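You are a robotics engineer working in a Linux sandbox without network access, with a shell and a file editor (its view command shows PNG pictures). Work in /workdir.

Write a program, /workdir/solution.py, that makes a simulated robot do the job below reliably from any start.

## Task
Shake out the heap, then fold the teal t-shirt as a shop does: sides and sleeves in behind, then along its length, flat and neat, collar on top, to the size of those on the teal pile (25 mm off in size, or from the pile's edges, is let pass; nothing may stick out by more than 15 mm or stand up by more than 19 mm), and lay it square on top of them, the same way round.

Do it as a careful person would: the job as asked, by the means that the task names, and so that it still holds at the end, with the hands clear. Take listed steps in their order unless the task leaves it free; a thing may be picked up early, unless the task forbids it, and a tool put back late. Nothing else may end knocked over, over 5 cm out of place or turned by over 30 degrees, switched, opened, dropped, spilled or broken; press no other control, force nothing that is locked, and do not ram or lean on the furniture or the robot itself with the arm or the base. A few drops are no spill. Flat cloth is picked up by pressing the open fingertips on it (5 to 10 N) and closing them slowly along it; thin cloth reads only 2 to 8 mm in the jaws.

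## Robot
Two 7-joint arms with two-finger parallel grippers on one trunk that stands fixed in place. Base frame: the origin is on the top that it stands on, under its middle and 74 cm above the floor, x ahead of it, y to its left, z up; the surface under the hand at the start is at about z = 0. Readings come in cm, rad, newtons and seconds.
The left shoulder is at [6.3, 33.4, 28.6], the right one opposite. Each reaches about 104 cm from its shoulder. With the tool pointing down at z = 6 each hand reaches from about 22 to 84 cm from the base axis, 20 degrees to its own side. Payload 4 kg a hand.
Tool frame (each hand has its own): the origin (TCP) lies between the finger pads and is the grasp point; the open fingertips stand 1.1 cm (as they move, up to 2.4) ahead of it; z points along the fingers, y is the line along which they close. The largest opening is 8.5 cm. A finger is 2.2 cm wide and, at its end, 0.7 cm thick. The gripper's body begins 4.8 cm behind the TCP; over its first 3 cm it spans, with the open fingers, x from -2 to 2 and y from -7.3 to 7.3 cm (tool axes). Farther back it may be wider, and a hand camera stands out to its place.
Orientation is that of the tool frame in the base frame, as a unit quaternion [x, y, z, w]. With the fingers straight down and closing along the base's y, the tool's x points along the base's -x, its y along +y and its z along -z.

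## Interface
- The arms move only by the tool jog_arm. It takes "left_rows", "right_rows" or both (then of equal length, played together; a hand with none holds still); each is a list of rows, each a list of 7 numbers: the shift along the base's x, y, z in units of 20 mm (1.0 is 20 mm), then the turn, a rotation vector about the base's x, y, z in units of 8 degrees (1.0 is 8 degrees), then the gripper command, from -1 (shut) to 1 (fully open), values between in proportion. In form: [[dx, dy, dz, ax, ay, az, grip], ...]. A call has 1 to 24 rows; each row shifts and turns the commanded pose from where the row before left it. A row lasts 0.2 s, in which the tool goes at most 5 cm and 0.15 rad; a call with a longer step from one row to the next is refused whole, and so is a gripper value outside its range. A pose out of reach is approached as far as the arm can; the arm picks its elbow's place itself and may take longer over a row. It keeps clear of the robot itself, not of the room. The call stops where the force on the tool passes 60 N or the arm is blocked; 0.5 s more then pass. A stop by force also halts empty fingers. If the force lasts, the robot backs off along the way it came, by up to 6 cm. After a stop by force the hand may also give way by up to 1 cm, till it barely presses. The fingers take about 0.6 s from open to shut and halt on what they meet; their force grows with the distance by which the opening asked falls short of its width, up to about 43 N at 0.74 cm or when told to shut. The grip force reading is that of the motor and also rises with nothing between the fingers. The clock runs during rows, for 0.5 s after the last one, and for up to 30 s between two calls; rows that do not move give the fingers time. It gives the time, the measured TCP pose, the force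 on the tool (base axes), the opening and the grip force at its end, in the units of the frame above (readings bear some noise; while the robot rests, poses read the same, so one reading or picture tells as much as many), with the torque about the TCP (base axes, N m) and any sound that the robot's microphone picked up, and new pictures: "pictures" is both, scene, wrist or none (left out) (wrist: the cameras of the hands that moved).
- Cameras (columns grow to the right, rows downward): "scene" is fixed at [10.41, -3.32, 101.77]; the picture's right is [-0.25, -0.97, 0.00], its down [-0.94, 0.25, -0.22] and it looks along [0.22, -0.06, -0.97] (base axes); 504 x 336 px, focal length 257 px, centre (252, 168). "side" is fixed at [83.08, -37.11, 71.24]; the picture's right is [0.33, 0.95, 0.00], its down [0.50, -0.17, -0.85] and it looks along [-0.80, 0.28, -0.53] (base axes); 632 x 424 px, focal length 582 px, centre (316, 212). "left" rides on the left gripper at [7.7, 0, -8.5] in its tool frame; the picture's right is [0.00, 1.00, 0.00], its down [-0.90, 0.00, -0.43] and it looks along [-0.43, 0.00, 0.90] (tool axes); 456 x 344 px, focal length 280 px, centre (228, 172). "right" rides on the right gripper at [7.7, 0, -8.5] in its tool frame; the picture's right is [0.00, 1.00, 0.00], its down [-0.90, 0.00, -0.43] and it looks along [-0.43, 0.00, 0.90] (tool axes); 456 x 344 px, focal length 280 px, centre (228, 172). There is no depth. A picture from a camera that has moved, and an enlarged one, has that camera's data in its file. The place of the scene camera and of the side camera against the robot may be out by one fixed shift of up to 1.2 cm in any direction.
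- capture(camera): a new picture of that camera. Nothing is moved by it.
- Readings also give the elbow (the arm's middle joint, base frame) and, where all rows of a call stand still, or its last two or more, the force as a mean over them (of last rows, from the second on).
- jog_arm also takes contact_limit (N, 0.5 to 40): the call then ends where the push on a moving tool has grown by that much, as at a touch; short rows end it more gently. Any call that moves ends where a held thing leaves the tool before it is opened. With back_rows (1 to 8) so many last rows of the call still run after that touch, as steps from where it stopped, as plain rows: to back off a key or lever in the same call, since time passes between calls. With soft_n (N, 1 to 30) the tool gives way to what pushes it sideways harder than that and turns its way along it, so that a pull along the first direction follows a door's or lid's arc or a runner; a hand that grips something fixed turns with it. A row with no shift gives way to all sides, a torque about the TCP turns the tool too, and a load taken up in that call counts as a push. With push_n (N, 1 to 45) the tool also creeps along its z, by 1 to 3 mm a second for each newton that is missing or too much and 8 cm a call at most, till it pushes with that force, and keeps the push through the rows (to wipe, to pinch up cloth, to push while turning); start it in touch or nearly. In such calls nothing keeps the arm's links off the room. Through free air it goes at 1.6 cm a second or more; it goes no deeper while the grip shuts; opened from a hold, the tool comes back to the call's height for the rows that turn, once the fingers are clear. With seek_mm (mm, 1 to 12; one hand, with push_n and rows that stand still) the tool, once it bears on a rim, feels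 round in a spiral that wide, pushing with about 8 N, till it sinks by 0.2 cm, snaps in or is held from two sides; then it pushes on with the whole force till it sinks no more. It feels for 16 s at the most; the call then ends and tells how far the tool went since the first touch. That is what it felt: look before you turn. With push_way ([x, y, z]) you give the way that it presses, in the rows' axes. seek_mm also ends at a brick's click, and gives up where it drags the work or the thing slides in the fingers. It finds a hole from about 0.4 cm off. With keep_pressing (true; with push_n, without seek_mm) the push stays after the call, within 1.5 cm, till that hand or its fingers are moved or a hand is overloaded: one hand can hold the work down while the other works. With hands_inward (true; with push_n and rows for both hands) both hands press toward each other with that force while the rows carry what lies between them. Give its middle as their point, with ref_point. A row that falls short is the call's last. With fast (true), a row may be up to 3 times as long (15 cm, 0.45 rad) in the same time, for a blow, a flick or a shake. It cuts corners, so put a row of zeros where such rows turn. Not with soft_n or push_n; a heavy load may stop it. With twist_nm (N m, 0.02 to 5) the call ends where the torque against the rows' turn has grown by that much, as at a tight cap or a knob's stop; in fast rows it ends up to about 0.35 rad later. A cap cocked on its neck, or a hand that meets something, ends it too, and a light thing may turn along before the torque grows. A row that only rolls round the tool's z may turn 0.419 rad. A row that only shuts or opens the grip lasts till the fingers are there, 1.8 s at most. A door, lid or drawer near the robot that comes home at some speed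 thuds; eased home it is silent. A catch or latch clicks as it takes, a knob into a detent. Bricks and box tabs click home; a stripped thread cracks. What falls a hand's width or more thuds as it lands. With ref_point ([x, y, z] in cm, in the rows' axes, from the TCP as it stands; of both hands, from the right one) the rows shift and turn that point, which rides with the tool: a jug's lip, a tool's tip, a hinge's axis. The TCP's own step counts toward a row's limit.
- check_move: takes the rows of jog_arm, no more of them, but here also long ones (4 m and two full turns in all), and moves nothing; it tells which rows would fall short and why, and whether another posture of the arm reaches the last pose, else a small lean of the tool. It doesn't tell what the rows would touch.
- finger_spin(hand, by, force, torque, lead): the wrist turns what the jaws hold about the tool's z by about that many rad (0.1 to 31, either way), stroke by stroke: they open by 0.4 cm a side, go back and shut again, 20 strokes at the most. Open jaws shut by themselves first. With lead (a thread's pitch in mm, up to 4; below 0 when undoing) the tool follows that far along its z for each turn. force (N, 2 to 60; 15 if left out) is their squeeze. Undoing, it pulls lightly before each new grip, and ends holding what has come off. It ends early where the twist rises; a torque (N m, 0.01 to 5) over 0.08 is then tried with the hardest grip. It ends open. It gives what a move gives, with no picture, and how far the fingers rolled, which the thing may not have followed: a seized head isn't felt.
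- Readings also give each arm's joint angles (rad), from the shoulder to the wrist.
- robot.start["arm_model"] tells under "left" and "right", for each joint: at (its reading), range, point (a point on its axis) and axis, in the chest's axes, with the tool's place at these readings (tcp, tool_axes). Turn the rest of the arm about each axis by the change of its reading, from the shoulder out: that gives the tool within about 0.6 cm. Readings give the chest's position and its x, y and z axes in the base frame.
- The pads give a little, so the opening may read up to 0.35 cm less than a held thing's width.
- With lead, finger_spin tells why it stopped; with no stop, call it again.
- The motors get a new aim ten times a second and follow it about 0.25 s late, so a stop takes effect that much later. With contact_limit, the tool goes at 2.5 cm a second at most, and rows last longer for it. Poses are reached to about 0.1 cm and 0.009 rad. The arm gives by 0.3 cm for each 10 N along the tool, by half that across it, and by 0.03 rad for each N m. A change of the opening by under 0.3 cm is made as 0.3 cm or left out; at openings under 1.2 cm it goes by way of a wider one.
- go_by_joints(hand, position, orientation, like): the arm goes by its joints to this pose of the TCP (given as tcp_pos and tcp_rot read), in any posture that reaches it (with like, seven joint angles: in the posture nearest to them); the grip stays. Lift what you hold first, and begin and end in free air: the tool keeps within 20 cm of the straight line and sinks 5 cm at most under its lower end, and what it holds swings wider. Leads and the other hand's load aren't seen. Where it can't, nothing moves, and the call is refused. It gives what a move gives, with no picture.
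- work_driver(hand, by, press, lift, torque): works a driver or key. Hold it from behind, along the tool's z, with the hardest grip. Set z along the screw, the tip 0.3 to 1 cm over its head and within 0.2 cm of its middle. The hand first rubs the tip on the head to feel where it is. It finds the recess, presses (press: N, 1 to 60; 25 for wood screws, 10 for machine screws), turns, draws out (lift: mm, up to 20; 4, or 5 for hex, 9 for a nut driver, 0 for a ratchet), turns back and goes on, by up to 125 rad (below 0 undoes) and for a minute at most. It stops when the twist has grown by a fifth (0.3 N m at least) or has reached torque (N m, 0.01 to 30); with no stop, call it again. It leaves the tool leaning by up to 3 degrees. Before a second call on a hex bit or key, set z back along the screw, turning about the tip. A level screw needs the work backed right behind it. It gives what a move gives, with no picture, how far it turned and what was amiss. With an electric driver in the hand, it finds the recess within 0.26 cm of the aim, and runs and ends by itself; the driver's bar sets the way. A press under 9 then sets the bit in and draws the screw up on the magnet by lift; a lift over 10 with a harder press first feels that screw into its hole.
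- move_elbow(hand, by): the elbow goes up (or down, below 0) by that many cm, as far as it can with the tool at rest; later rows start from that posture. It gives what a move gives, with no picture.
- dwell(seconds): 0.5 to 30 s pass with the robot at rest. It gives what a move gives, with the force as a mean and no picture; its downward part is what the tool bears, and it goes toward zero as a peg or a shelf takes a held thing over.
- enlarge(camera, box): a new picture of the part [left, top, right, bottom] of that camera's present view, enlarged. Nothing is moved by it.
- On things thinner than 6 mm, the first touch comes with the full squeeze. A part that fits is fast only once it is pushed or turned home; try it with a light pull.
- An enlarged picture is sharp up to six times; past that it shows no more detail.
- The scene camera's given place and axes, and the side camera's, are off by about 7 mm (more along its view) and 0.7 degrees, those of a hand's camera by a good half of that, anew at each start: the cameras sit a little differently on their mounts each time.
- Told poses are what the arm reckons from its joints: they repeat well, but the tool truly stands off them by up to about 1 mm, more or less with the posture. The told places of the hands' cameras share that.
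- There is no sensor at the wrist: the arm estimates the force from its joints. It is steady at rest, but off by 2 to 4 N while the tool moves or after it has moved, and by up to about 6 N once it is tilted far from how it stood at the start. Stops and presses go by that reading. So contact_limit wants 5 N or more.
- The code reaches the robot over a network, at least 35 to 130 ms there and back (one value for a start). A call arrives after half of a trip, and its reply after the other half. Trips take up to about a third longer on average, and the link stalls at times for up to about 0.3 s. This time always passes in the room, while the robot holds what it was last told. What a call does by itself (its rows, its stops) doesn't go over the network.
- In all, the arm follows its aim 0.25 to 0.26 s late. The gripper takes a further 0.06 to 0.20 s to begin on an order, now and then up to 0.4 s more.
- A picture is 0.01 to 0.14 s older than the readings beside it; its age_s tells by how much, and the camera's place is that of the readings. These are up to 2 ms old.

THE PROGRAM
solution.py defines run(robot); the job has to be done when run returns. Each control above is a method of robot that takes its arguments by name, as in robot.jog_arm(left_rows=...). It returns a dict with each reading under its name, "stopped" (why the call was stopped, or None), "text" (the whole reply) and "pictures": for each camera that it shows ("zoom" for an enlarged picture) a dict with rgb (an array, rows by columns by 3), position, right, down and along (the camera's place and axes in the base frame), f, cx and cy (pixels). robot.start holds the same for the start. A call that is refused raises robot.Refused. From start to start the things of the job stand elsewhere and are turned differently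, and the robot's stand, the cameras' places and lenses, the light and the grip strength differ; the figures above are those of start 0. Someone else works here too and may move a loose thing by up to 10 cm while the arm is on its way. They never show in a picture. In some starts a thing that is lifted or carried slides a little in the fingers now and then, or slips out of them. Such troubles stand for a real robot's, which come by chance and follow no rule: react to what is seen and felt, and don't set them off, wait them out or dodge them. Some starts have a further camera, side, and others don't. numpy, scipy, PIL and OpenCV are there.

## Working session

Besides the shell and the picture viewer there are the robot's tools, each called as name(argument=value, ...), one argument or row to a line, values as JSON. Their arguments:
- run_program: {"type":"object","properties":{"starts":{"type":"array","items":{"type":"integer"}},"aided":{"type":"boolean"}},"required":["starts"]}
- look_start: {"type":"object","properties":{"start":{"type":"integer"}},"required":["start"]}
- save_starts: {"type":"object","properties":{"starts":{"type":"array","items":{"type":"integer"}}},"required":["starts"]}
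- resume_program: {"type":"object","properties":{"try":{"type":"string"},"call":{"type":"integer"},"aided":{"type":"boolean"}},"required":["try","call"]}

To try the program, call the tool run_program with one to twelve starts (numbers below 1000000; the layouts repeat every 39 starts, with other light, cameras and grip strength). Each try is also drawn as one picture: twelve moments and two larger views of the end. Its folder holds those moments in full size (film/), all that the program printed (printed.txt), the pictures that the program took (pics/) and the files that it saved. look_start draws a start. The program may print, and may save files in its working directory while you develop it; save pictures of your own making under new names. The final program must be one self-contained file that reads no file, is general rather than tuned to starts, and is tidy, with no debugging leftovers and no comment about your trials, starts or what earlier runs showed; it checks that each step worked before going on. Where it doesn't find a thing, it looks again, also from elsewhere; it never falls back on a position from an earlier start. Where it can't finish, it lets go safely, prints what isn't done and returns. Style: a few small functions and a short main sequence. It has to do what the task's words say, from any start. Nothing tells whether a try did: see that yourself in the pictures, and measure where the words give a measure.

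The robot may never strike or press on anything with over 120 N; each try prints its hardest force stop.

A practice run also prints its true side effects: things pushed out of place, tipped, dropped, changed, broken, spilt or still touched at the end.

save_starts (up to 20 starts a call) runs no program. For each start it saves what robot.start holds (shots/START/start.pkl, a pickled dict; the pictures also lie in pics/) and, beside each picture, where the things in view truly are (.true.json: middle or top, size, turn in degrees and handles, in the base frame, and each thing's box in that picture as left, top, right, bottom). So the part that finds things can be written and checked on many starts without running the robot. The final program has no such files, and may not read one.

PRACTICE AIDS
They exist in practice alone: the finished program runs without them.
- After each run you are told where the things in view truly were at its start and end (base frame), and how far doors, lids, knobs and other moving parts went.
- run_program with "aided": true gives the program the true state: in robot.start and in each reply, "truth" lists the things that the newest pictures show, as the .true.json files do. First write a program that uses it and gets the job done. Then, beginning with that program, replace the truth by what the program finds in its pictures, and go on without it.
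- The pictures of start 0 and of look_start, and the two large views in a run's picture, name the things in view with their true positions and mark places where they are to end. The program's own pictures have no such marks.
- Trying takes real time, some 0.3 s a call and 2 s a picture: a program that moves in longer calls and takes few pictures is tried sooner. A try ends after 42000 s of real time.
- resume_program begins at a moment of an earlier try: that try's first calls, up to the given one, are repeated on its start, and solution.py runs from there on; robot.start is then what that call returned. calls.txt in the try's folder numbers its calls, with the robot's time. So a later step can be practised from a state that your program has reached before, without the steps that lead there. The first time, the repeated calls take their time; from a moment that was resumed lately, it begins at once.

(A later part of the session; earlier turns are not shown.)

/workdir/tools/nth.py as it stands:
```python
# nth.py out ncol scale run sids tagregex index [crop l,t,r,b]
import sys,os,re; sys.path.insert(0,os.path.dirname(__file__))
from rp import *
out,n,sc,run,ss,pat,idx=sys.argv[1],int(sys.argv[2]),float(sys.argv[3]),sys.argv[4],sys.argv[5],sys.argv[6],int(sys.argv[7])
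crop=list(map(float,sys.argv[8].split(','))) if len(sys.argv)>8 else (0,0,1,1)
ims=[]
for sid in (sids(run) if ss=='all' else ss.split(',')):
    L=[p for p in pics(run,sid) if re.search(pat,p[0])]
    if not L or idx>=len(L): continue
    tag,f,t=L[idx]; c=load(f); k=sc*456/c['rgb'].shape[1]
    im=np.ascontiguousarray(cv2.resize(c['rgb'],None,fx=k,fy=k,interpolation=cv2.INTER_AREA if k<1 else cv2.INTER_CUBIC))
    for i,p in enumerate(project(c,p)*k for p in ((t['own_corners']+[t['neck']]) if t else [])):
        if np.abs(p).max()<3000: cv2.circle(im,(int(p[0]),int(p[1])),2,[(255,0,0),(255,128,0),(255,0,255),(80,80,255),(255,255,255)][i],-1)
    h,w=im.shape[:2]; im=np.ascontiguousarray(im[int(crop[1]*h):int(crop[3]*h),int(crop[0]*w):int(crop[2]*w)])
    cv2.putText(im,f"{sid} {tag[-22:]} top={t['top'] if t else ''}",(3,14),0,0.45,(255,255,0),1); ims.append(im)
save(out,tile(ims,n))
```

View /workdir/view/b.png

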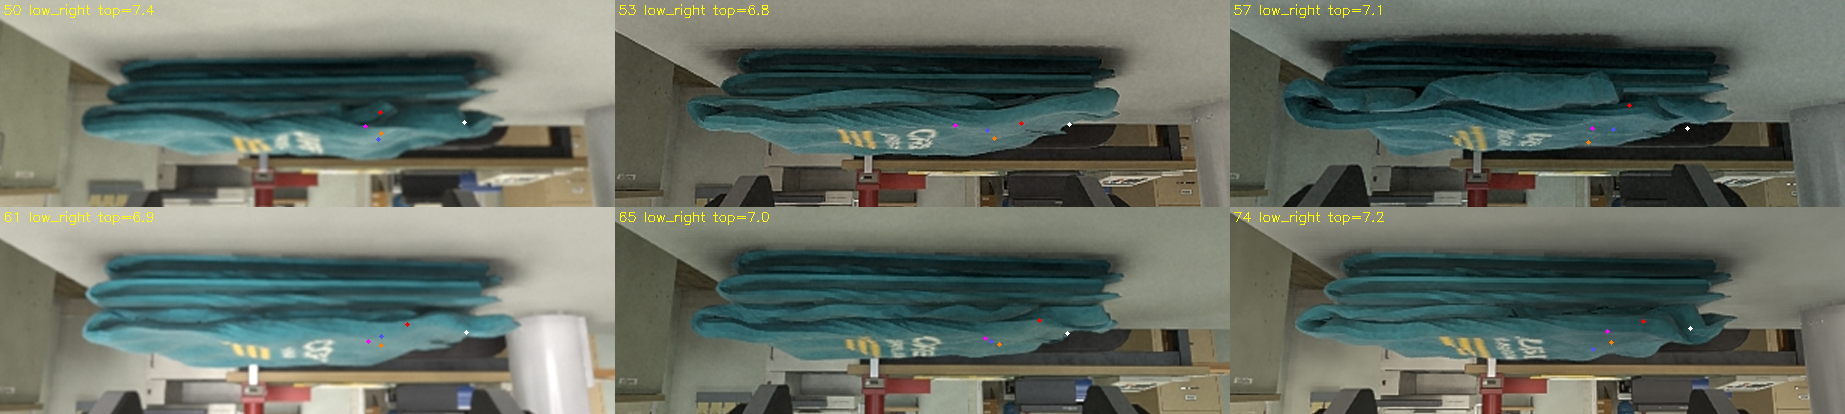

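```bash
cd /workdir; for s in 57 72 53; do echo == $s; grep -E "fold_length|^## (corners|collar|took)" runs/019_start$s/log.txt | tail -n +11 | cut -c1-210 | sed 's/real=[0-9]* //' | grep -v lay_on; done; python tools/nth.py view/a.png 5 0.85 19 41,42,50,53,57,61,65,66,72,74 '^fold_length' 0 0,0,1,1
```

```text
== 57
## corners edges=[[21.2, -1.6, 0.0], [41.7, -0.7, 0.0]]
101 fold_length/take_corners/scoop/move t=254.2 | [21.21, -2.43, 15.45] F[0.8, 0.0, -1.5] w8.51/0.1 | [41.8, -1.53, 15.5] F[-0.9, 0.5, -1.7] w0.0/35.7 
102 fold_length/take_corners/scoop/take/pinch/move t=256.4 | [21.34, -2.46, 9.28] F[-1.7, -0.2, 0.3] w4.05/0.2 | [41.67, -1.47, 9.17] F[0.3, 0.7, -0.7] w4.0/0.1 
103 fold_length/take_corners/scoop/take/pinch/move t=257.7 | [21.23, -2.43, 3.09] F[0.4, -0.3, 0.0] w4.05/0.1 | [41.72, -1.54, 3.12] F[-1.0, 0.9, -2.3] w4.0/0.0 
104 fold_length/take_corners/scoop/take/pinch t=259.2 | [21.29, -4.47, 2.8] F[0.0, 2.5, 4.2] w0.0/17.1 | [41.96, -3.44, 2.94] F[1.9, 3.0, 4.2] w0.21/28.5 
## took widths=[0.0, 21.0] forces=[17.1, 28.5]
105 fold_length/take_corners/scoop/take/set_grip t=261.2 | [21.29, -4.45, 2.81] F[0.8, 0.3, 0.2] w5.04/0.1 | [42.0, -3.48, 2.91] F[1.7, 2.6, 5.3] w0.21/28.7 
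106 fold_length/take_corners/scoop/take/move t=262.1 | [21.24, -4.45, 7.7] F[0.0, -0.8, -1.8] w5.04/0.0 | [42.0, -3.48, 2.91] F[1.9, 2.8, 5.4] w0.21/28.7 
107 fold_length/take_corners/scoop/take/pinch/move t=262.9 | [21.42, -2.99, 9.13] F[-2.0, -0.3, -0.6] w5.04/0.0 | [42.0, -3.48, 2.91] F[1.8, 2.9, 5.3] w0.21/28.2 
108 fold_length/take_corners/scoop/take/pinch/move t=264.2 | [21.15, -2.93, 3.07] F[0.2, -0.6, -0.3] w5.04/0.1 | [42.01, -3.48, 2.91] F[1.8, 2.6, 5.4] w0.21/29.1 
109 fold_length/take_corners/scoop/take/pinch t=265.9 | [21.23, -5.42, 2.76] F[0.5, 3.0, 4.5] w0.21/39.0 | [42.0, -3.48, 2.91] F[1.8, 2.8, 5.4] w0.21/28.7 
## took widths=[21.0, 21.0] forces=[39.0, 28.7]
110 fold_length/move t=268.5 | [32.25, 14.37, 31.64] F[2.0, -1.3, -1.6] w0.16/38.9 | [53.46, 14.04, 31.42] F[-1.1, -0.9, -1.6] w0.21/27.8 
111 fold_length/move t=271.9 | [30.04, -12.36, 20.97] F[1.6, 0.9, -1.8] w0.16/38.6 | [51.71, -14.26, 20.94] F[-0.5, -1.1, -3.1] w0.21/28.2 
112 PIC fold_length_right [[28.9, -14.5, 15.9], [46.0, -10.6, 17.3], [34.9, -21.2, 3.3], [45.5, -24.3, 1.2]] neck [39.6, -36.2, 0.2] open 0.32 top 19.3 box [[51.4, -37.0, 1.1], [54.9, 0.9, 1.5], [28.2, 3.5, 1.7
## collar neck=[40.1, -35.3, 0.0] heading=83.53 score=0.88 yellow=0.0
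113 fold_length/move t=275.1 | [28.61, -30.16, 4.76] F[1.0, 1.3, -0.9] w0.16/39.1 | [49.56, -32.88, 4.7] F[-4.2, -3.3, -1.5] w0.21/27.4 
114 fold_length/lay_edge/set_grip t=277.0 | [28.51, -30.22, 4.77] F[0.8, 0.9, 0.0] w3.96/0.0 | [49.56, -32.88, 4.7] F[-4.2, -3.4, -1.6] w4.0/0.1 
115 fold_length/lay_edge/move t=278.9 | [27.95, -34.63, 10.89] F[-0.8, 0.2, -0.4] w4.0/0.1 | [49.03, -37.86, 10.68] F[-2.5, -0.2, -2.8] w4.0/0.1 
## corners edges=[[52.5, -1.8, 0.0], [31.3, -0.5, 0.0]]
## took widths=[71.0, 64.0] forces=[14.3, 22.4]
== 72
## corners edges=[[15.3, 5.9, 0.0], [35.5, 7.1, 0.0]]
105 fold_length/take_corners/scoop/move t=269.1 | [15.21, 5.17, 15.45] F[-2.1, 1.6, -2.4] w8.52/0.0 | [35.45, 6.27, 15.4] F[1.2, 1.0, 0.3] w0.0/17.8 
106 fold_length/take_corners/scoop/take/pinch/move t=271.4 | [15.29, 5.14, 9.22] F[-2.8, 1.1, -1.3] w4.04/0.1 | [35.51, 6.36, 9.23] F[0.8, -1.1, 0.5] w4.0/0.0 
107 fold_length/take_corners/scoop/take/pinch/move t=272.6 | [15.55, 5.19, 3.13] F[-2.8, 0.2, 0.1] w4.04/0.2 | [35.4, 6.21, 3.18] F[-0.6, -1.4, 0.0] w4.0/0.2 
108 fold_length/take_corners/scoop/take/pinch t=274.1 | [15.64, 3.17, 2.79] F[-3.0, 4.2, 8.3] w0.68/2.7 | [35.59, 4.35, 2.92] F[0.1, 1.0, 5.2] w0.24/20.9 
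109 fold_length/take_corners/scoop/take/pinch/squeeze t=276.3 | [15.7, 3.08, 2.98] F[-1.5, -0.3, 2.7] w0.24/23.1 | [35.59, 4.35, 2.92] F[0.1, 0.9, 5.2] w0.24/21.3 
## took widths=[24.0, 24.0] forces=[23.1, 21.3]
110 fold_length/move t=279.1 | [32.56, 22.92, 31.41] F[-1.2, -1.5, -1.5] w0.24/22.8 | [53.27, 22.03, 31.29] F[-0.4, -3.3, -1.1] w0.24/22.0 
111 fold_length/move t=281.7 | [30.66, -3.82, 20.8] F[-2.6, 1.9, -0.5] w0.24/23.2 | [51.62, -5.71, 20.91] F[1.3, 0.2, -0.1] w0.24/21.8 
112 PIC fold_length_right [[40.3, -3.9, 17.0], [47.7, -7.3, 18.8], [36.1, -12.5, 3.0], [41.3, -13.3, 1.5]] neck [35.6, -26.4, 0.2] open 0.31 top 20.0 box [[49.1, -26.2, 1.8], [54.8, 9.8, 2.1], [27.7, 11.8, 1.7]
## collar neck=[35.2, -25.5, 0.0] heading=82.55 score=0.91 yellow=0.0
113 fold_length/move t=284.5 | [24.71, -19.09, 4.86] F[-2.7, 0.9, -0.3] w0.24/22.7 | [44.77, -23.41, 4.63] F[-0.2, -1.3, 0.6] w0.24/21.3 
114 fold_length/lay_edge/set_grip t=285.7 | [24.72, -19.05, 4.87] F[-2.7, 0.7, -0.4] w4.04/0.1 | [44.77, -23.42, 4.62] F[-0.1, -1.5, 0.4] w4.08/0.0 
115 fold_length/lay_edge/move t=287.7 | [23.99, -24.06, 10.89] F[-2.6, -1.3, -1.0] w4.04/0.1 | [44.02, -28.33, 10.79] F[-1.1, -0.7, -0.8] w4.04/0.0 
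## corners edges=[[47.2, 5.3, 0.0], [25.5, 4.7, 0.0]]
## took widths=[84.0, 84.0] forces=[17.1, 22.0]
== 53
96 fold_length/take_corners/scoop/move t=252.7 | [22.06, -0.31, 15.38] F[0.6, 0.9, -0.8] w8.53/0.0 | [42.61, 0.43, 15.52] F[-0.7, -2.0, -0.8] w0.0/32.3 
97 fold_length/take_corners/scoop/take/pinch/move t=254.5 | [22.06, -0.3, 9.25] F[0.4, 0.6, 0.8] w3.94/0.1 | [42.5, 0.56, 9.16] F[1.7, -0.7, -0.3] w4.01/0.1 
98 fold_length/take_corners/scoop/take/pinch/move t=255.7 | [22.03, -0.42, 3.25] F[0.2, 0.4, 0.7] w3.94/0.0 | [42.63, 0.47, 3.24] F[-0.6, 0.0, 0.0] w4.01/0.1 
99 fold_length/take_corners/scoop/take/pinch t=257.9 | [22.11, -2.48, 2.76] F[0.2, 1.7, 6.8] w0.24/42.6 | [42.6, -1.5, 2.83] F[2.3, 1.4, 4.2] w0.31/43.1 
## took widths=[24.0, 31.0] forces=[42.6, 43.1]
100 fold_length/move t=260.5 | [32.33, 17.39, 31.66] F[0.0, 0.8, -0.9] w0.24/42.4 | [53.54, 17.01, 31.55] F[-0.5, -2.1, -1.6] w0.27/43.0 
101 fold_length/move t=263.3 | [30.21, -9.42, 20.85] F[0.8, 1.1, -0.6] w0.24/42.7 | [51.5, -11.34, 20.96] F[2.0, -1.0, -1.3] w0.27/42.9 
102 PIC fold_length_right [[37.4, -8.5, 18.2], [47.2, -9.1, 19.3], [33.7, -16.1, 2.5], [45.5, -19.4, 1.3]] neck [39.3, -31.3, 0.2] open 0.3 top 20.0 box [[52.1, -31.2, 1.7], [56.0, 4.0, 0.7], [27.9, 6.3, 1.3], 
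## collar neck=[39.3, -30.8, 0.0] heading=84.56 score=0.88 yellow=0.0
103 fold_length/move t=266.0 | [28.74, -25.89, 4.82] F[0.7, 3.1, 0.1] w0.24/42.7 | [49.37, -28.64, 4.68] F[1.3, -3.3, -2.0] w0.27/42.6 
104 fold_length/lay_edge/set_grip t=267.3 | [28.7, -25.84, 4.87] F[0.5, 2.5, -0.3] w4.05/0.1 | [49.39, -28.65, 4.66] F[-0.1, -3.3, -1.5] w4.01/0.3 
105 fold_length/lay_edge/move t=269.3 | [28.22, -30.51, 10.79] F[-0.6, 1.4, 0.0] w4.05/0.2 | [48.8, -33.62, 10.7] F[0.7, -3.4, -1.2] w4.01/0.0 
## corners edges=[[52.6, 1.2, 0.0], [30.6, 3.1, 0.0]]
## took widths=[85.0, 85.0] forces=[20.0, 23.8]
```

View /workdir/view/a.png

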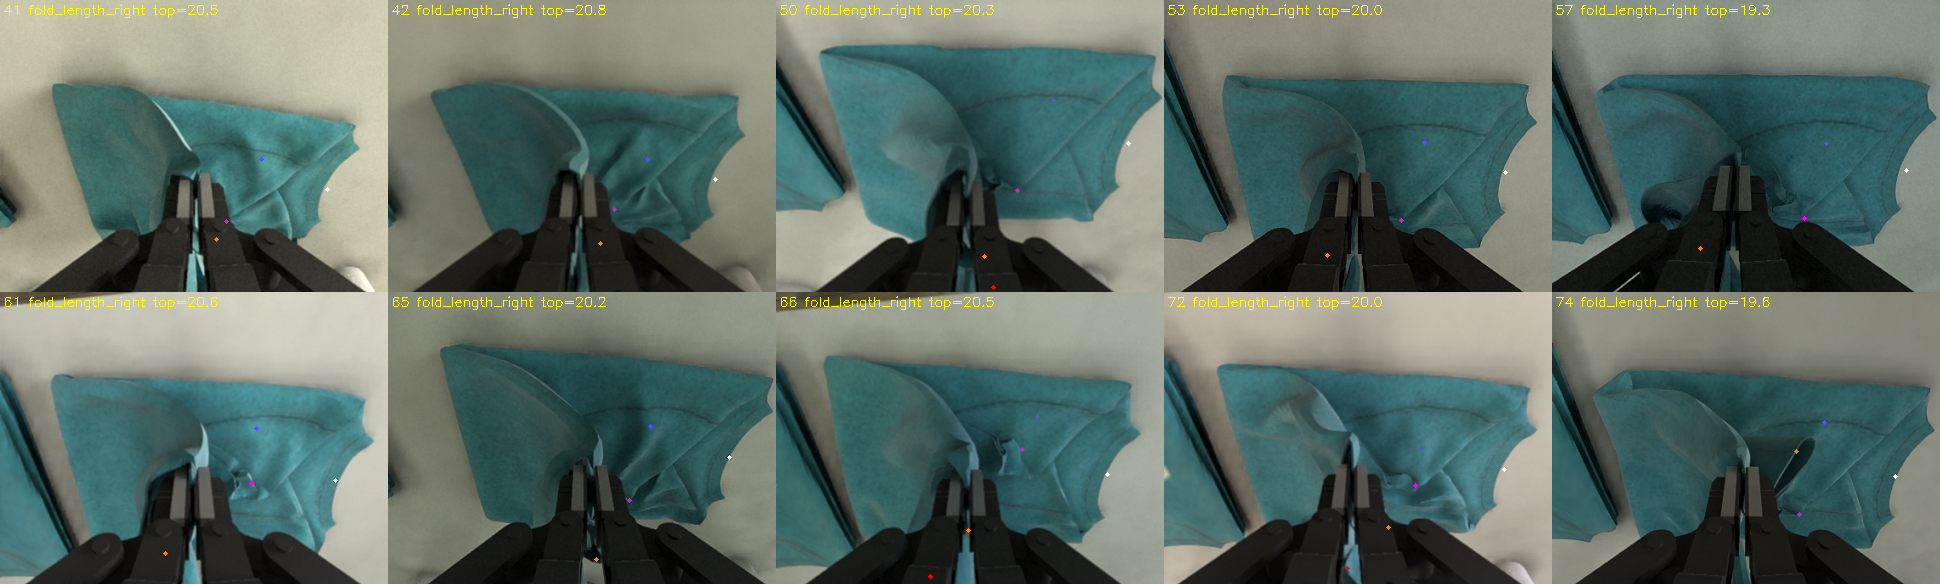

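```bash
cd /workdir; ls runs/019_start58/film runs/019_start49/film; grep -E "PIC (catch|lay_diag|lift_heap-find)|lay_diagonal|lift_heap/(take|shake|move)" runs/019_start58/log.txt | cut -c1-190 | sed 's/real=[0-9]* //'; python tools/rp.py view/a.png 5 0.8 raw 19 49,58 'find_tip|catch'
```

```text
runs/019_start49/film:
00_0s.png
01_23s.png
02_41s.png
03_68s.png
04_88s.png
05_113s.png
06_135s.png
07_162s.png
08_184s.png
09_238s.png
10_282s.png
11_309s.png

runs/019_start58/film:
00_0s.png
01_29s.png
02_48s.png
03_81s.png
04_101s.png
05_136s.png
06_162s.png
07_200s.png
08_242s.png
09_301s.png
10_354s.png
11_413s.png
20 PIC lift_heap-find_tip_right [[26.3, 2.4, 0.4], [15.5, 2.9, 0.2], [28.5, 14.4, 1.2], [21.8, -3.3, 0.1]] neck [7.4, 10.7, 0.4] open 0.12 top 14.5 box [[23.5, -5.1, 0.3], [27.5, 16.6, 0.7],
21 lift_heap/take/pinch/move t=47.6 | [58.05, 39.98, 27.01] F[-1.5, -1.9, 0.7] w8.5/0.0 | [25.98, 13.32, 8.84] F[0.6, -0.3, -0.5] w4.99/0.0 
22 lift_heap/take/pinch/move t=48.8 | [58.05, 39.99, 27.02] F[-1.5, -1.9, 0.7] w8.5/0.0 | [25.92, 13.48, 2.82] F[1.0, 0.7, 0.7] w4.99/0.4 
23 lift_heap/take/pinch t=56.8 | [58.04, 39.99, 27.02] F[-1.5, -1.9, 0.7] w8.5/0.1 | [25.96, 13.73, 2.9] F[-0.6, 0.1, 7.8] w0.62/6.2 
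24 lift_heap/take/pinch/squeeze t=58.7 | [58.05, 39.99, 27.02] F[-1.4, -1.9, 0.7] w8.5/0.0 | [25.99, 13.75, 3.01] F[0.3, 0.4, 1.1] w0.31/41.8 
25 lift_heap/move t=64.2 | [58.05, 39.99, 27.02] F[-1.4, -1.8, 0.7] w8.5/0.0 | [44.81, -8.26, 94.58] F[1.4, 5.5, -1.8] w0.31/42.6 
26 lift_heap/move t=65.1 | [58.05, 39.99, 27.02] F[-1.5, -1.8, 0.8] w8.5/0.1 | [44.78, -8.3, 98.6] F[-1.2, 4.5, -1.6] w0.31/41.8 
27 lift_heap/shake t=67.1 | [58.05, 39.99, 27.03] F[-1.5, -1.9, 0.8] w8.5/0.0 | [44.97, -8.22, 98.46] F[1.2, 4.4, -2.6] w0.31/41.8 
29 PIC catch_lowest_left [[42.7, -8.0, 22.4], [49.4, -7.7, 44.7], [46.4, -8.4, 100.8], [50.1, -9.6, 32.2]] neck [56.9, -9.2, 65.7] open 0.07 top 101.3 box [[54.1, -12.9, 50.5], [52.6, 1.7, 3
31 PIC catch_lowest_left [[42.6, -8.1, 22.4], [49.4, -7.7, 44.7], [46.4, -8.3, 100.8], [50.1, -9.7, 32.2]] neck [56.9, -9.2, 65.7] open 0.07 top 101.3 box [[54.1, -12.9, 50.5], [52.7, 1.6, 3
34 lay_diagonal/move t=81.0 | [52.77, 14.07, 54.04] F[-1.3, -1.8, -2.1] w0.31/41.8 | [52.72, -53.83, 53.99] F[0.6, 2.4, -0.2] w0.27/41.5 
35 lay_diagonal/shake t=83.6 | [52.73, 14.13, 53.97] F[-0.9, -1.6, -0.2] w0.31/41.7 | [52.71, -53.85, 53.9] F[-0.6, 1.6, -0.5] w0.27/42.3 
36 lay_diagonal/move t=86.9 | [22.64, 14.16, 13.02] F[-1.0, -1.9, 0.0] w0.31/41.9 | [22.59, -53.86, 13.06] F[1.2, 1.1, 0.3] w0.27/41.3 
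37 lay_diagonal/set_grip t=88.1 | [22.68, 14.16, 13.09] F[-0.5, -2.0, 0.0] w0.31/41.6 | [22.69, -53.88, 13.04] F[1.2, 1.0, 0.6] w5.15/0.0 
38 lay_diagonal/move t=89.6 | [22.68, 14.16, 13.08] F[-0.6, -2.0, 0.0] w0.31/42.0 | [28.71, -49.8, 29.97] F[0.8, 0.8, 0.7] w8.5/0.0 
39 lay_diagonal/look/move t=92.4 | [22.68, 14.16, 13.08] F[-0.6, -2.0, 0.0] w0.31/42.3 | [45.13, -28.02, 43.48] F[1.0, 2.2, 0.8] w8.5/0.0 
40 PIC lay_diagonal-look_right [[24.0, 16.7, 13.8], [40.9, -10.7, 0.2], [15.3, -57.1, 0.9], [53.8, -3.8, 0.1]] neck [47.5, -39.7, 0.2] open 0.57 top 15.6 box [[44.9, -47.3, 0.2], [54.6, -1.3
94 PIC lift_heap-find_tip_right [[61.0, 15.8, 0.3], [17.4, 16.3, 2.0], [28.9, -38.0, 1.3], [63.8, -38.2, -7.2]] neck [34.9, -50.4, 0.2] open 0.88 top 2.1 box [[15.6, -47.3, 1.3], [63.0, -43.
95 lift_heap/take/pinch/move t=206.4 | [57.99, 39.96, 27.03] F[-2.9, -2.6, 0.1] w8.5/0.0 | [16.84, -46.32, 8.32] F[1.0, 2.1, -0.8] w5.03/0.0 
96 lift_heap/take/pinch/move t=207.6 | [57.99, 39.96, 27.02] F[-2.8, -2.6, 0.0] w8.5/0.0 | [16.94, -46.33, 2.51] F[1.2, 3.7, 4.2] w5.03/0.5 
97 lift_heap/take/pinch t=215.0 | [57.99, 39.96, 27.02] F[-2.9, -2.6, 0.0] w8.5/0.0 | [17.0, -46.29, 2.77] F[0.6, 3.6, 6.8] w0.66/4.5 
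98 lift_heap/take/pinch/squeeze t=221.7 | [57.99, 39.96, 27.02] F[-2.8, -2.7, 0.1] w8.5/0.0 | [17.0, -46.29, 2.84] F[1.6, 2.2, 0.0] w0.55/4.3 
99 lift_heap/take/pinch/squeeze t=223.2 | [57.99, 39.96, 27.02] F[-2.9, -2.6, 0.1] w8.5/0.1 | [17.0, -46.29, 2.86] F[1.6, 2.3, -0.4] w0.43/25.9 
100 lift_heap/move t=229.4 | [57.99, 39.96, 27.01] F[-2.9, -2.6, 0.2] w8.5/0.1 | [43.87, -8.19, 59.63] F[1.1, 1.2, -1.1] w0.43/25.8 
101 lift_heap/move t=232.2 | [57.99, 39.97, 27.03] F[-2.9, -2.6, 0.1] w8.5/0.1 | [44.85, -8.27, 98.74] F[-0.2, 4.9, -1.7] w0.43/26.0 
102 lift_heap/shake t=234.2 | [57.99, 39.97, 27.03] F[-2.8, -2.6, 0.1] w8.5/0.0 | [44.9, -8.26, 98.63] F[-0.2, 5.3, -2.7] w0.43/25.9 
104 PIC catch_lowest_left [[48.5, -9.6, 23.4], [50.6, -14.1, 39.3], [41.7, -7.5, 87.3], [42.5, -4.7, 46.8]] neck [41.6, -6.9, 84.7] open 0.05 top 101.6 box [[51.9, -13.9, 39.4], [57.2, -4.2,
106 PIC catch_lowest_left [[48.6, -9.5, 23.4], [50.8, -13.9, 39.3], [41.7, -7.5, 87.3], [42.4, -4.7, 46.8]] neck [41.7, -6.9, 84.7] open 0.05 top 101.6 box [[52.1, -13.8, 39.3], [57.2, -4.0,
109 lay_diagonal/move t=247.9 | [52.85, 13.85, 53.99] F[-0.6, -2.2, -0.4] w0.31/41.6 | [52.55, -53.63, 54.12] F[0.8, 2.8, 0.8] w0.43/25.8 
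110 lay_diagonal/shake t=249.8 | [52.76, 13.89, 53.94] F[-1.0, -2.4, -0.4] w0.31/42.0 | [52.67, -53.5, 54.07] F[0.8, 3.0, 0.0] w0.43/25.6 
111 lay_diagonal/move t=253.1 | [22.65, 13.9, 13.08] F[0.7, -2.9, -0.1] w0.31/42.4 | [22.65, -53.68, 13.0] F[-0.1, 0.0, 0.0] w0.43/25.8 
112 lay_diagonal/set_grip t=254.5 | [22.7, 13.9, 13.11] F[0.7, -2.7, -0.3] w0.31/41.9 | [22.7, -53.71, 12.96] F[0.0, -0.3, -0.1] w5.11/0.0 
113 lay_diagonal/move t=256.3 | [22.7, 13.9, 13.11] F[0.7, -2.6, -0.3] w0.31/41.9 | [28.67, -49.67, 30.05] F[0.9, 0.4, -0.1] w8.5/0.1 
114 lay_diagonal/look/move t=258.3 | [22.71, 13.89, 13.12] F[0.6, -2.6, -0.3] w0.31/41.6 | [45.3, -27.56, 43.37] F[0.8, 2.5, -0.1] w8.5/0.0 
115 PIC lay_diagonal-look_right [[24.3, 16.1, 13.8], [45.5, -4.7, 0.6], [19.5, -54.3, 0.3], [22.5, -5.1, 6.3]] neck [17.9, -40.6, 0.2] open 0.32 top 15.8 box [[23.1, -58.1, 1.2], [45.5, -4.7
```

View /workdir/runs/019_start58/film.png

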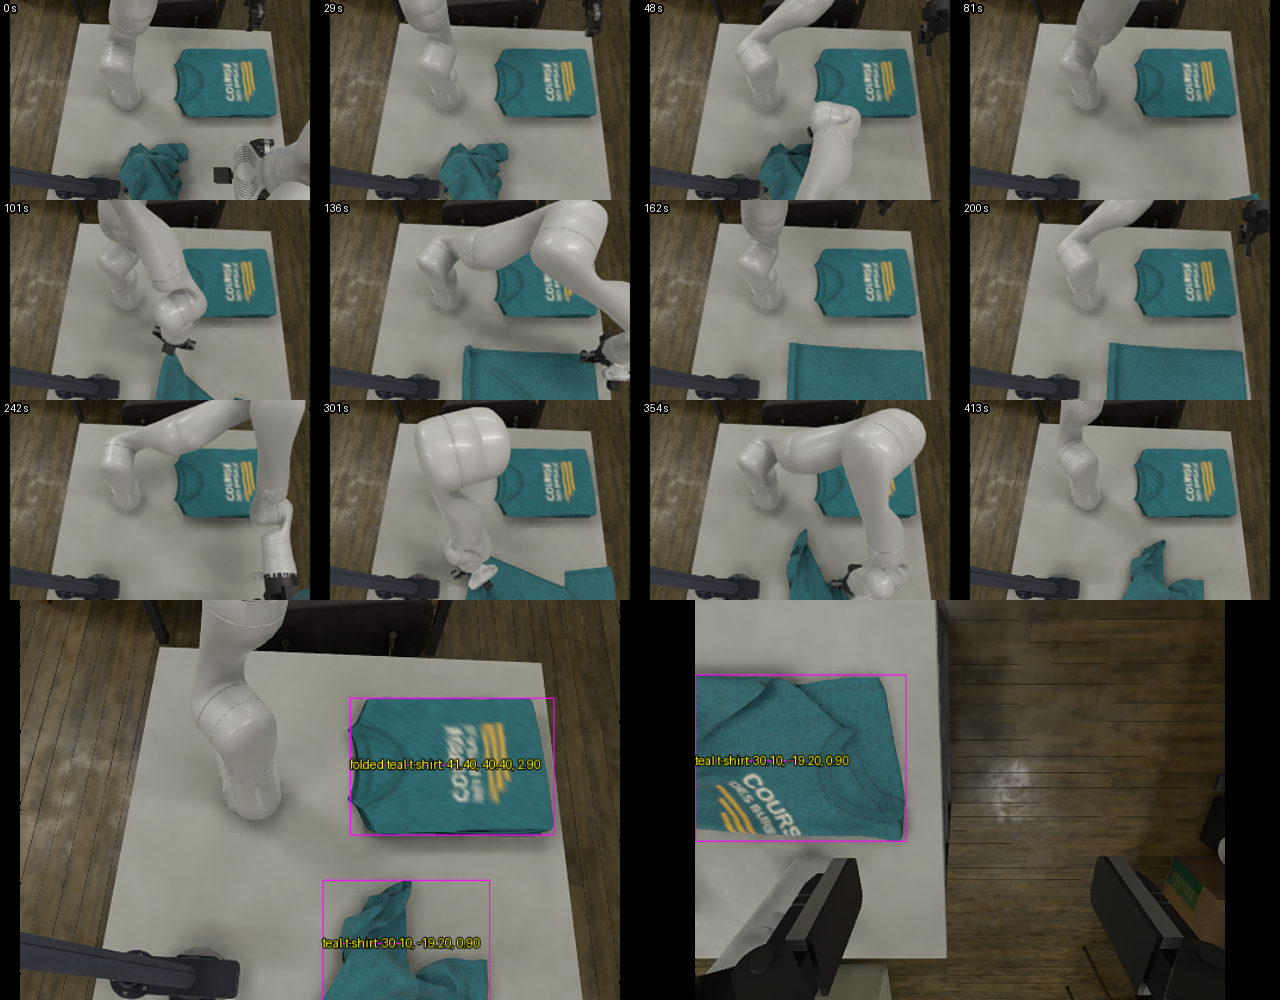

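```bash
cd /workdir; ls; wc -l src/*.py; cat src/core.py
```

```text
model
old
pics
runs
shots
solution.py
src
start0
tools
view
  174 src/arms.py
  128 src/base.py
  310 src/core.py
   61 src/dev.py
   11 src/e1.py
   20 src/e2.py
   64 src/e3.py
  204 src/e4.py
    4 src/ident.py
  404 src/main.py
    9 src/plan.py
   24 src/plan_kin.py
    1 src/st.py
 1414 total
"""Shake out a heaped t-shirt, fold it like those on the pile and lay it on top of them.

Lengths are in cm and headings in degrees from the base's x. Places on the shirt are (u, v): u runs
from the collar's points to the hem and v from the middle to the side.
"""
from contextlib import suppress
from itertools import product
from types import SimpleNamespace

import cv2
import numpy as np
from scipy import ndimage, optimize
from scipy.spatial import distance
from scipy.spatial.transform import Rotation

HANDS = ("left", "right")
SIDE = {"left": 1, "right": -1}
UP, STILL = np.array([0.0, 0.0, 1.0]), np.zeros(3)
PITCH, ROLL = (1, 0, 0), (0, 1, 0)
EMPTY = 0.1  # jaws that read less hold nothing
CELL, CORNER = 0.3, np.array([0.0, -90.0])  # the grid of a plan

LENGTH, HALF_HEM = 67.5, 22.7
COLLAR = [(2.0, -9.7), (0.0, -7.7), (1.7, -4.5), (2.2, 0.0), (1.7, 4.5), (0.0, 7.7), (2.0, 9.7)]
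SLEEVE = [(28.2, -25.5), (29.8, -29.6), (18.5, -35.2), (16.5, -34.8), (6.8, -20.8), (4.5, -15.5)]


class Trouble(Exception):
    """A step did not work."""


def require(ok, trouble):
    if not ok:
        raise Trouble(trouble)


# ---------------------------------------------------------------- geometry

def unit(v):
    return np.asarray(v, float) / (np.linalg.norm(v) + 1e-12)


def way(heading):
    return np.array([np.cos(np.radians(heading)), np.sin(np.radians(heading)), 0.0])


def bearing(v):
    return np.degrees(np.arctan2(v[1], v[0]))


def at_height(p, z=0.0):
    return np.array([p[0], p[1], z], float)


def tool(fingers, camera):
    """Tool orientation from the way the fingers point and the side that the camera is on."""
    z = unit(fingers)
    y = unit(np.cross(z, camera))
    return Rotation.from_matrix(np.column_stack([np.cross(y, z), y, z]))


def posture(hand, p, rot):
    """Joint angles that reach a pose with the elbow on top."""
    side, axes, upper, fore = SIDE[hand], rot.as_matrix(), 42.08, 31.44
    wrist = np.asarray(p, float) - 30.95 * axes[:, 2] - [6.0, 33.0 * side, 28.57]
    d, swing = np.linalg.norm(wrist), np.arctan2(wrist[1], wrist[0])
    q4 = np.arccos(np.clip((d * d - upper ** 2 - fore ** 2) / (2 * upper * fore), -1, 1))
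    q2 = np.arccos(wrist[2] / d) - np.arctan2(fore * np.sin(q4), upper + fore * np.cos(q4))
    m = Rotation.from_euler("ZY", [swing, q2 + q4]).as_matrix().T @ axes * [-1, -1, 1]
    q5, q6, q7 = np.arctan2(m[1, 2], m[0, 2]), np.arccos(np.clip(m[2, 2], -1, 1)), np.arctan2(m[2, 1], -m[2, 0])
    if abs(q5) > 2.2:
        q5, q6, q7 = q5 - np.pi * np.sign(q5), -q6, q7 - np.pi * np.sign(q7)
    return np.array([-side * swing, q2, 0.0, q4, side * q5, q6, side * q7])


def aim(hand, p, rot, about=None):
    """The orientation nearest to rot that the arm can hold at p, tilted about the given tool axis if that will do.

    rot may be the camera's heading, for fingers that point down.
    """
    rot = rot if isinstance(rot, Rotation) else tool(-UP, way(rot))
    outward = np.cross(unit([p[0] - 6.0, p[1] - 33.0 * SIDE[hand], 0.0]), UP)
    tilts = [(rot.apply(about), t) for t in sorted(range(-84, 85, 3), key=abs) if about]
    tilts += [(outward, t) for t in sorted(range(-60, 125, 3), key=abs)]
    best = (-np.inf, None)
    for axis, tilt in tilts:
        tilted = Rotation.from_rotvec(axis * np.radians(tilt)) * rot
        q = posture(hand, p, tilted)
        room = min(2.44 - q[3], q[3] - 0.52, 1.92 - abs(q[5]), q[1] + 0.8)
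        if room >= 0:
            return tilted
        best = max(best, (room, tilted), key=lambda b: b[0])
    return best[1]


def pitched(heading, camera, pitch):
    """Fingers down and then turned toward heading by pitch."""
    return Rotation.from_rotvec(-np.radians(pitch) * way(heading + 90)) * tool(-UP, way(camera))


def links(hand, p, rot):
    """Points along the middle of the arm, from its shoulder to its gripper and toward its camera."""
    shoulder, (swing, lean) = np.array([6.0, 33.0 * SIDE[hand], 28.57]), posture(hand, p, rot)[:2]
    elbow = shoulder + 42.08 * (np.sin(lean) * way(-SIDE[hand] * np.degrees(swing)) + np.cos(lean) * UP)
    joints = [shoulder, elbow, p - rot.apply([0, 0, 30.95]), p - rot.apply([0, 0, 8]), p + rot.apply([4, 0, -9])]
    return np.concatenate([np.linspace(a, b, 10) for a, b in zip(joints, joints[1:])])


def by_tips(targets, about=PITCH, apart=14.5):
    """Poses that put each hand's shut fingertips at its (place, orientation), leaning sideways if that keeps the arms apart."""
    def pose(hand, roll):
        p, rot = targets[hand]
        rot = rot if isinstance(rot, Rotation) else tool(-UP, way(rot))
        rot = aim(hand, p + 2.4 * UP, rot * Rotation.from_euler("y", roll, degrees=True), about)
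        return p - rot.apply([0, 0, 2.4]), rot

    poses = {hand: pose(hand, 0) for hand in targets}
    if len(poses) < 2 or distance.cdist(*[links(hand, *poses[hand]) for hand in HANDS]).min() > apart:
        return poses
    choices = [[(roll, pose(hand, roll)) for roll in range(-24, 25, 6)] for hand in HANDS]
    choices = [[(roll, pose, links(hand, *pose)) for roll, pose in c] for hand, c in zip(HANDS, choices)]
    best = max(product(*choices), key=lambda c: min(apart, distance.cdist(c[0][2], c[1][2]).min()) - (c[0][0] ** 2 + c[1][0] ** 2) / 400)
    return {hand: c[1] for hand, c in zip(HANDS, best)}


def view_pose(eye, target, top=(1.0, 0.0, 0.0)):
    """Tool pose that puts a hand camera at eye, looking at target."""
    along = unit(np.subtract(target, eye))
    rot = tool(along, top) * Rotation.from_euler("y", 25.5, degrees=True)
    return np.asarray(eye, float) - rot.apply([7.7, 0.0, -8.5]), rot


def meeting_point(lines):
    """The point nearest to lines given as (point, direction)."""
    across = [np.eye(3) - np.outer(unit(d), unit(d)) for _, d in lines]
    return np.linalg.solve(sum(across), sum(a @ p for a, (p, _) in zip(across, lines)))


# ---------------------------------------------------------------- seeing

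def colours(pic):
    """Masks of the cloth, print included, and of the print's yellow, and the brightness."""
    r, g, b = cv2.split(cv2.GaussianBlur(np.asarray(pic["rgb"], np.float32), (0, 0), 0.9) + 1.5)
    teal = (r < 0.70 * g) & (b > 0.72 * g) & (b < 1.5 * g)
    teal = ndimage.binary_opening(teal)
    cloth = ndimage.binary_fill_holes(teal)
    return cloth, cloth & (r > 1.25 * b) & (g > 1.15 * b), g


def rays(pic, cols, rows):
    a, b = (np.asarray(cols) + 0.5 - pic["cx"]) / pic["f"], (np.asarray(rows) + 0.5 - pic["cy"]) / pic["f"]
    return np.multiply.outer(a, pic["right"]) + np.multiply.outer(b, pic["down"]) + pic["along"]


def lookup(pic, image, xyz):
    """What an image that is laid over the picture shows at these points."""
    d = xyz - pic["position"]
    depth = np.maximum(d @ pic["along"], 1e-3)
    cols, rows = (np.float32(pic[c] - 0.5 + pic["f"] * (d @ pic[axis]) / depth) for c, axis in (("cx", "right"), ("cy", "down")))
    return cv2.remap(np.float32(image), cols, rows, cv2.INTER_LINEAR)


def area(mask):
    return mask.sum() * CELL ** 2


def largest(mask):
    labels, count = ndimage.label(mask)
    return labels == 1 + np.argmax(np.bincount(labels.ravel())[1:]) if count else mask


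class Plan:
    """A picture redrawn as seen from straight above, true for what lies at height z."""

    def __init__(self, pic, z=0.5):
        self.eye = np.asarray(pic["position"], float)
        x, y = np.meshgrid(CORNER[0] + CELL * np.arange(310), CORNER[1] + CELL * np.arange(560), indexing="ij")
        self.xyz = np.stack([x, y, np.full_like(x, z)], -1)
        cloth, yellow, light = (lookup(pic, image, self.xyz) for image in colours(pic))
        self.cloth, self.yellow, self.light = cloth > 0.5, yellow > 0.5, light
        self.seen = light > 0

    def keep(self, mask):
        """Take only the largest piece of cloth within mask for the shirt."""
        self.seen &= mask | ~self.cloth
        self.cloth = largest(self.cloth & mask)
        self.yellow &= self.cloth
        require(area(self.cloth) > 150, "the shirt is not in sight")
        return self

    def keep_pile(self):
        """Take only the piece of cloth that is most like a rectangle with the print on it."""
        labels, _ = ndimage.label(self.cloth)
        printed = np.nonzero(np.bincount(labels[self.yellow], minlength=1) * CELL ** 2 > 25)[0]
        fill = {k: (labels == k).sum() / np.prod(cv2.minAreaRect(np.argwhere(labels == k))[1]) for k in printed}
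        require(max(fill.values(), default=0) > 0.88, "the pile is not in sight")
        return self.keep(labels == max(fill, key=fill.get))

    def inside(self, box, margin):
        d = self.xyz - box.middle
        return ((abs(d @ way(box.heading)) < box.length / 2 + margin)
                & (abs(d @ way(box.heading + 90)) < box.width / 2 + margin))

    def sample(self, image, points):
        cells = (np.asarray(points)[..., :2] - CORNER) / CELL
        return ndimage.map_coordinates(image, np.moveaxis(cells, -1, 0), order=1, output=float)

    def rim(self):
        return self.xyz[self.cloth & ~ndimage.binary_erosion(self.cloth)]

    def edge(self, start, direction):
        """Where the cloth ends on the way from a point on it."""
        line = start + np.outer(np.arange(0, 90, 0.1), direction)
        return line[np.argmax(self.sample(np.float32(self.cloth), line) < 0.5)]

    def fit(self, outline, headings, near=None):
        """Where a part of the shirt's outline lies best, near a place if one is given: origin, heading of u and how well, up to 1."""
        outline = np.asarray(outline, float)
        run = np.r_[0, np.cumsum(np.linalg.norm(np.diff(outline, axis=0), axis=1))]
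        points = np.column_stack([np.interp(np.linspace(0, run[-1], int(run[-1] / 0.7)), run, c) for c in outline.T])
        inward = np.gradient(points, axis=0) @ [[0, -1], [1, 0]] / 0.7
        depth = CELL * (ndimage.distance_transform_edt(self.cloth) - ndimage.distance_transform_edt(~self.cloth))
        depth = ndimage.gaussian_filter(depth, 1)

        def score(origins, heading):
            axes = np.array([way(heading), way(heading + 90)])[:, :2]
            on, within = (self.sample(depth, origins[..., None, :2] + (points + s * inward) @ axes) for s in (0, 1))
            return (np.clip(2 * (within - on), 0, 1) / (1 + (on / 0.7) ** 2)).mean(-1)

        rim, found = self.rim(), []
        for heading in headings:
            origins = np.concatenate([rim - p @ [way(heading), way(heading + 90)] for p in points[7::16]])
            scores = score(origins, heading) * (near is None or np.linalg.norm(origins - near, axis=1) < 9)
            found.append((scores.max(), np.r_[origins[scores.argmax(), :2], heading]))
        first = max(found, key=lambda f: f[0])[1]
        best = optimize.minimize(lambda p: -score(p[:2], p[2]), first, method="Nelder-Mead",
                                 options={"initial_simplex": first + np.vstack([np.zeros(3), np.diag([0.5, 0.5, 2])]), "xatol": 0.05, "fatol": 1e-3})
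        return at_height(best.x), best.x[2], -best.fun


class Relief:
    """Heights round the pile on a grid of its own axes, found by matching the cloth's grain in two pictures."""

    def __init__(self, pics, pile):
        self.u, self.v = np.meshgrid(np.arange(-24, 24, CELL), np.arange(-20, 20, CELL), indexing="ij")
        self.xyz = pile.middle + self.u[..., None] * way(pile.heading) + self.v[..., None] * way(pile.heading + 90)
        grains, levels = [self.grain(pic) for pic in pics], np.arange(0, 12, 0.1)
        match = [np.prod([lookup(pic, grain, self.xyz + z * UP) for pic, grain in zip(pics, grains)], 0) for z in levels]
        match = ndimage.gaussian_filter(np.array(match), (2, 3, 3))
        rough = ndimage.median_filter(levels[match.argmax(0)], 15)
        self.z = ndimage.median_filter(levels[np.argmax(match - 0.03 * (levels[:, None, None] - rough) ** 2, 0)], 5)
        seen = [[lookup(pic, mask, self.xyz + self.z[..., None] * UP) > 0.5 for mask in colours(pic)[:2]] for pic in pics]
        self.cloth, self.yellow = np.all(seen, 0)

    @staticmethod
    def grain(pic):
        g = np.log(np.asarray(pic["rgb"], np.float32).sum(2) + 10)
        g = cv2.GaussianBlur(g, (0, 0), 0.7) - cv2.GaussianBlur(g, (0, 0), 2.5)
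        return g / (np.sqrt(cv2.GaussianBlur(g * g, (0, 0), 3)) + 1e-4)

    def print_pose(self):
        """The middle (u, v) of the print's stripes and their turn."""
        require(area(self.yellow) > 20, "the shirt's front is not on top")
        places = np.array([self.u[self.yellow], self.v[self.yellow]])
        spread = np.cov(places)
        return np.r_[places.mean(1), bearing([spread[1, 1] - spread[0, 0], -2 * spread[0, 1]]) / 2]

    def shirt_on(self, pile):
        """Mask of what lies on the pile or reaches out over its edges."""
        beyond = (abs(self.u) > pile.length / 2 + 0.8) | (abs(self.v) > pile.width / 2 + 0.8)
        raised = self.cloth & (self.z - pile.level > np.where(beyond, -1.5, 0.7))
        return largest(ndimage.binary_opening(ndimage.binary_fill_holes(raised), iterations=3))

    def lumps(self, pile):
        """The cells where the shirt stands too high, a finger's reach apart."""
        z, cells = np.where(ndimage.binary_erosion(self.shirt_on(pile), iterations=2), self.z - pile.level, 0), []
        while z.max() > V.lump and len(cells) < 14:
            cells.append(np.unravel_index(z.argmax(), z.shape))
            z[np.linalg.norm(self.xyz - self.xyz[cells[-1]], axis=-1) < 3.5] = 0
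        return cells


def lowest_ray(pic, holder):
    """The line of sight to the lowest tip of the cloth that hangs from holder."""
    cloth = colours(pic)[0]
    rows, cols = np.nonzero(cloth)
    d, to_holder = rays(pic, cols, rows), at_height(holder - pic["position"])
    points = d * (to_holder @ to_holder / np.maximum(d @ to_holder, 1e-6))[:, None]
    cloth[rows, cols] = np.linalg.norm(points[:, :2] - to_holder[:2], axis=1) < 24
    hanging = largest(cloth)[rows, cols]
    require(hanging.sum() > 300, "no cloth hangs from the hand")
    points = points[hanging]
    return np.asarray(pic["position"], float), points[points[:, 2] < points[:, 2].min() + 0.7].mean(0) - 0.4 * UP


def box_round(plan):
    """The smallest rectangle round the cloth; its heading points from the collar past the print."""
    middle, size, turn = cv2.minAreaRect(np.float32(plan.xyz[plan.cloth][:, :2]))
    middle, heading = at_height(middle), turn + (90 if size[1] > size[0] else 0)
    if plan.yellow.any() and (plan.xyz[plan.yellow].mean(0) - middle) @ way(heading) < 0:
        heading += 180
    return SimpleNamespace(middle=middle, heading=bearing(way(heading)), length=max(size), width=min(size))


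def table_end(plan, y):
    """The x at which the bright table top gives way to the floor, round the line at y."""
    light = np.where(plan.seen & ~plan.cloth & (abs(plan.xyz[..., 1] - y) < 12.5), plan.light, np.nan)
    known = np.isfinite(light).sum(1) > 20
    x, drop = plan.xyz[known, 0, 0], -np.gradient(ndimage.gaussian_filter1d(np.nanmedian(light[known], 1), 2))
    return x[np.argmax(np.where(x > 45, drop, 0))]
```

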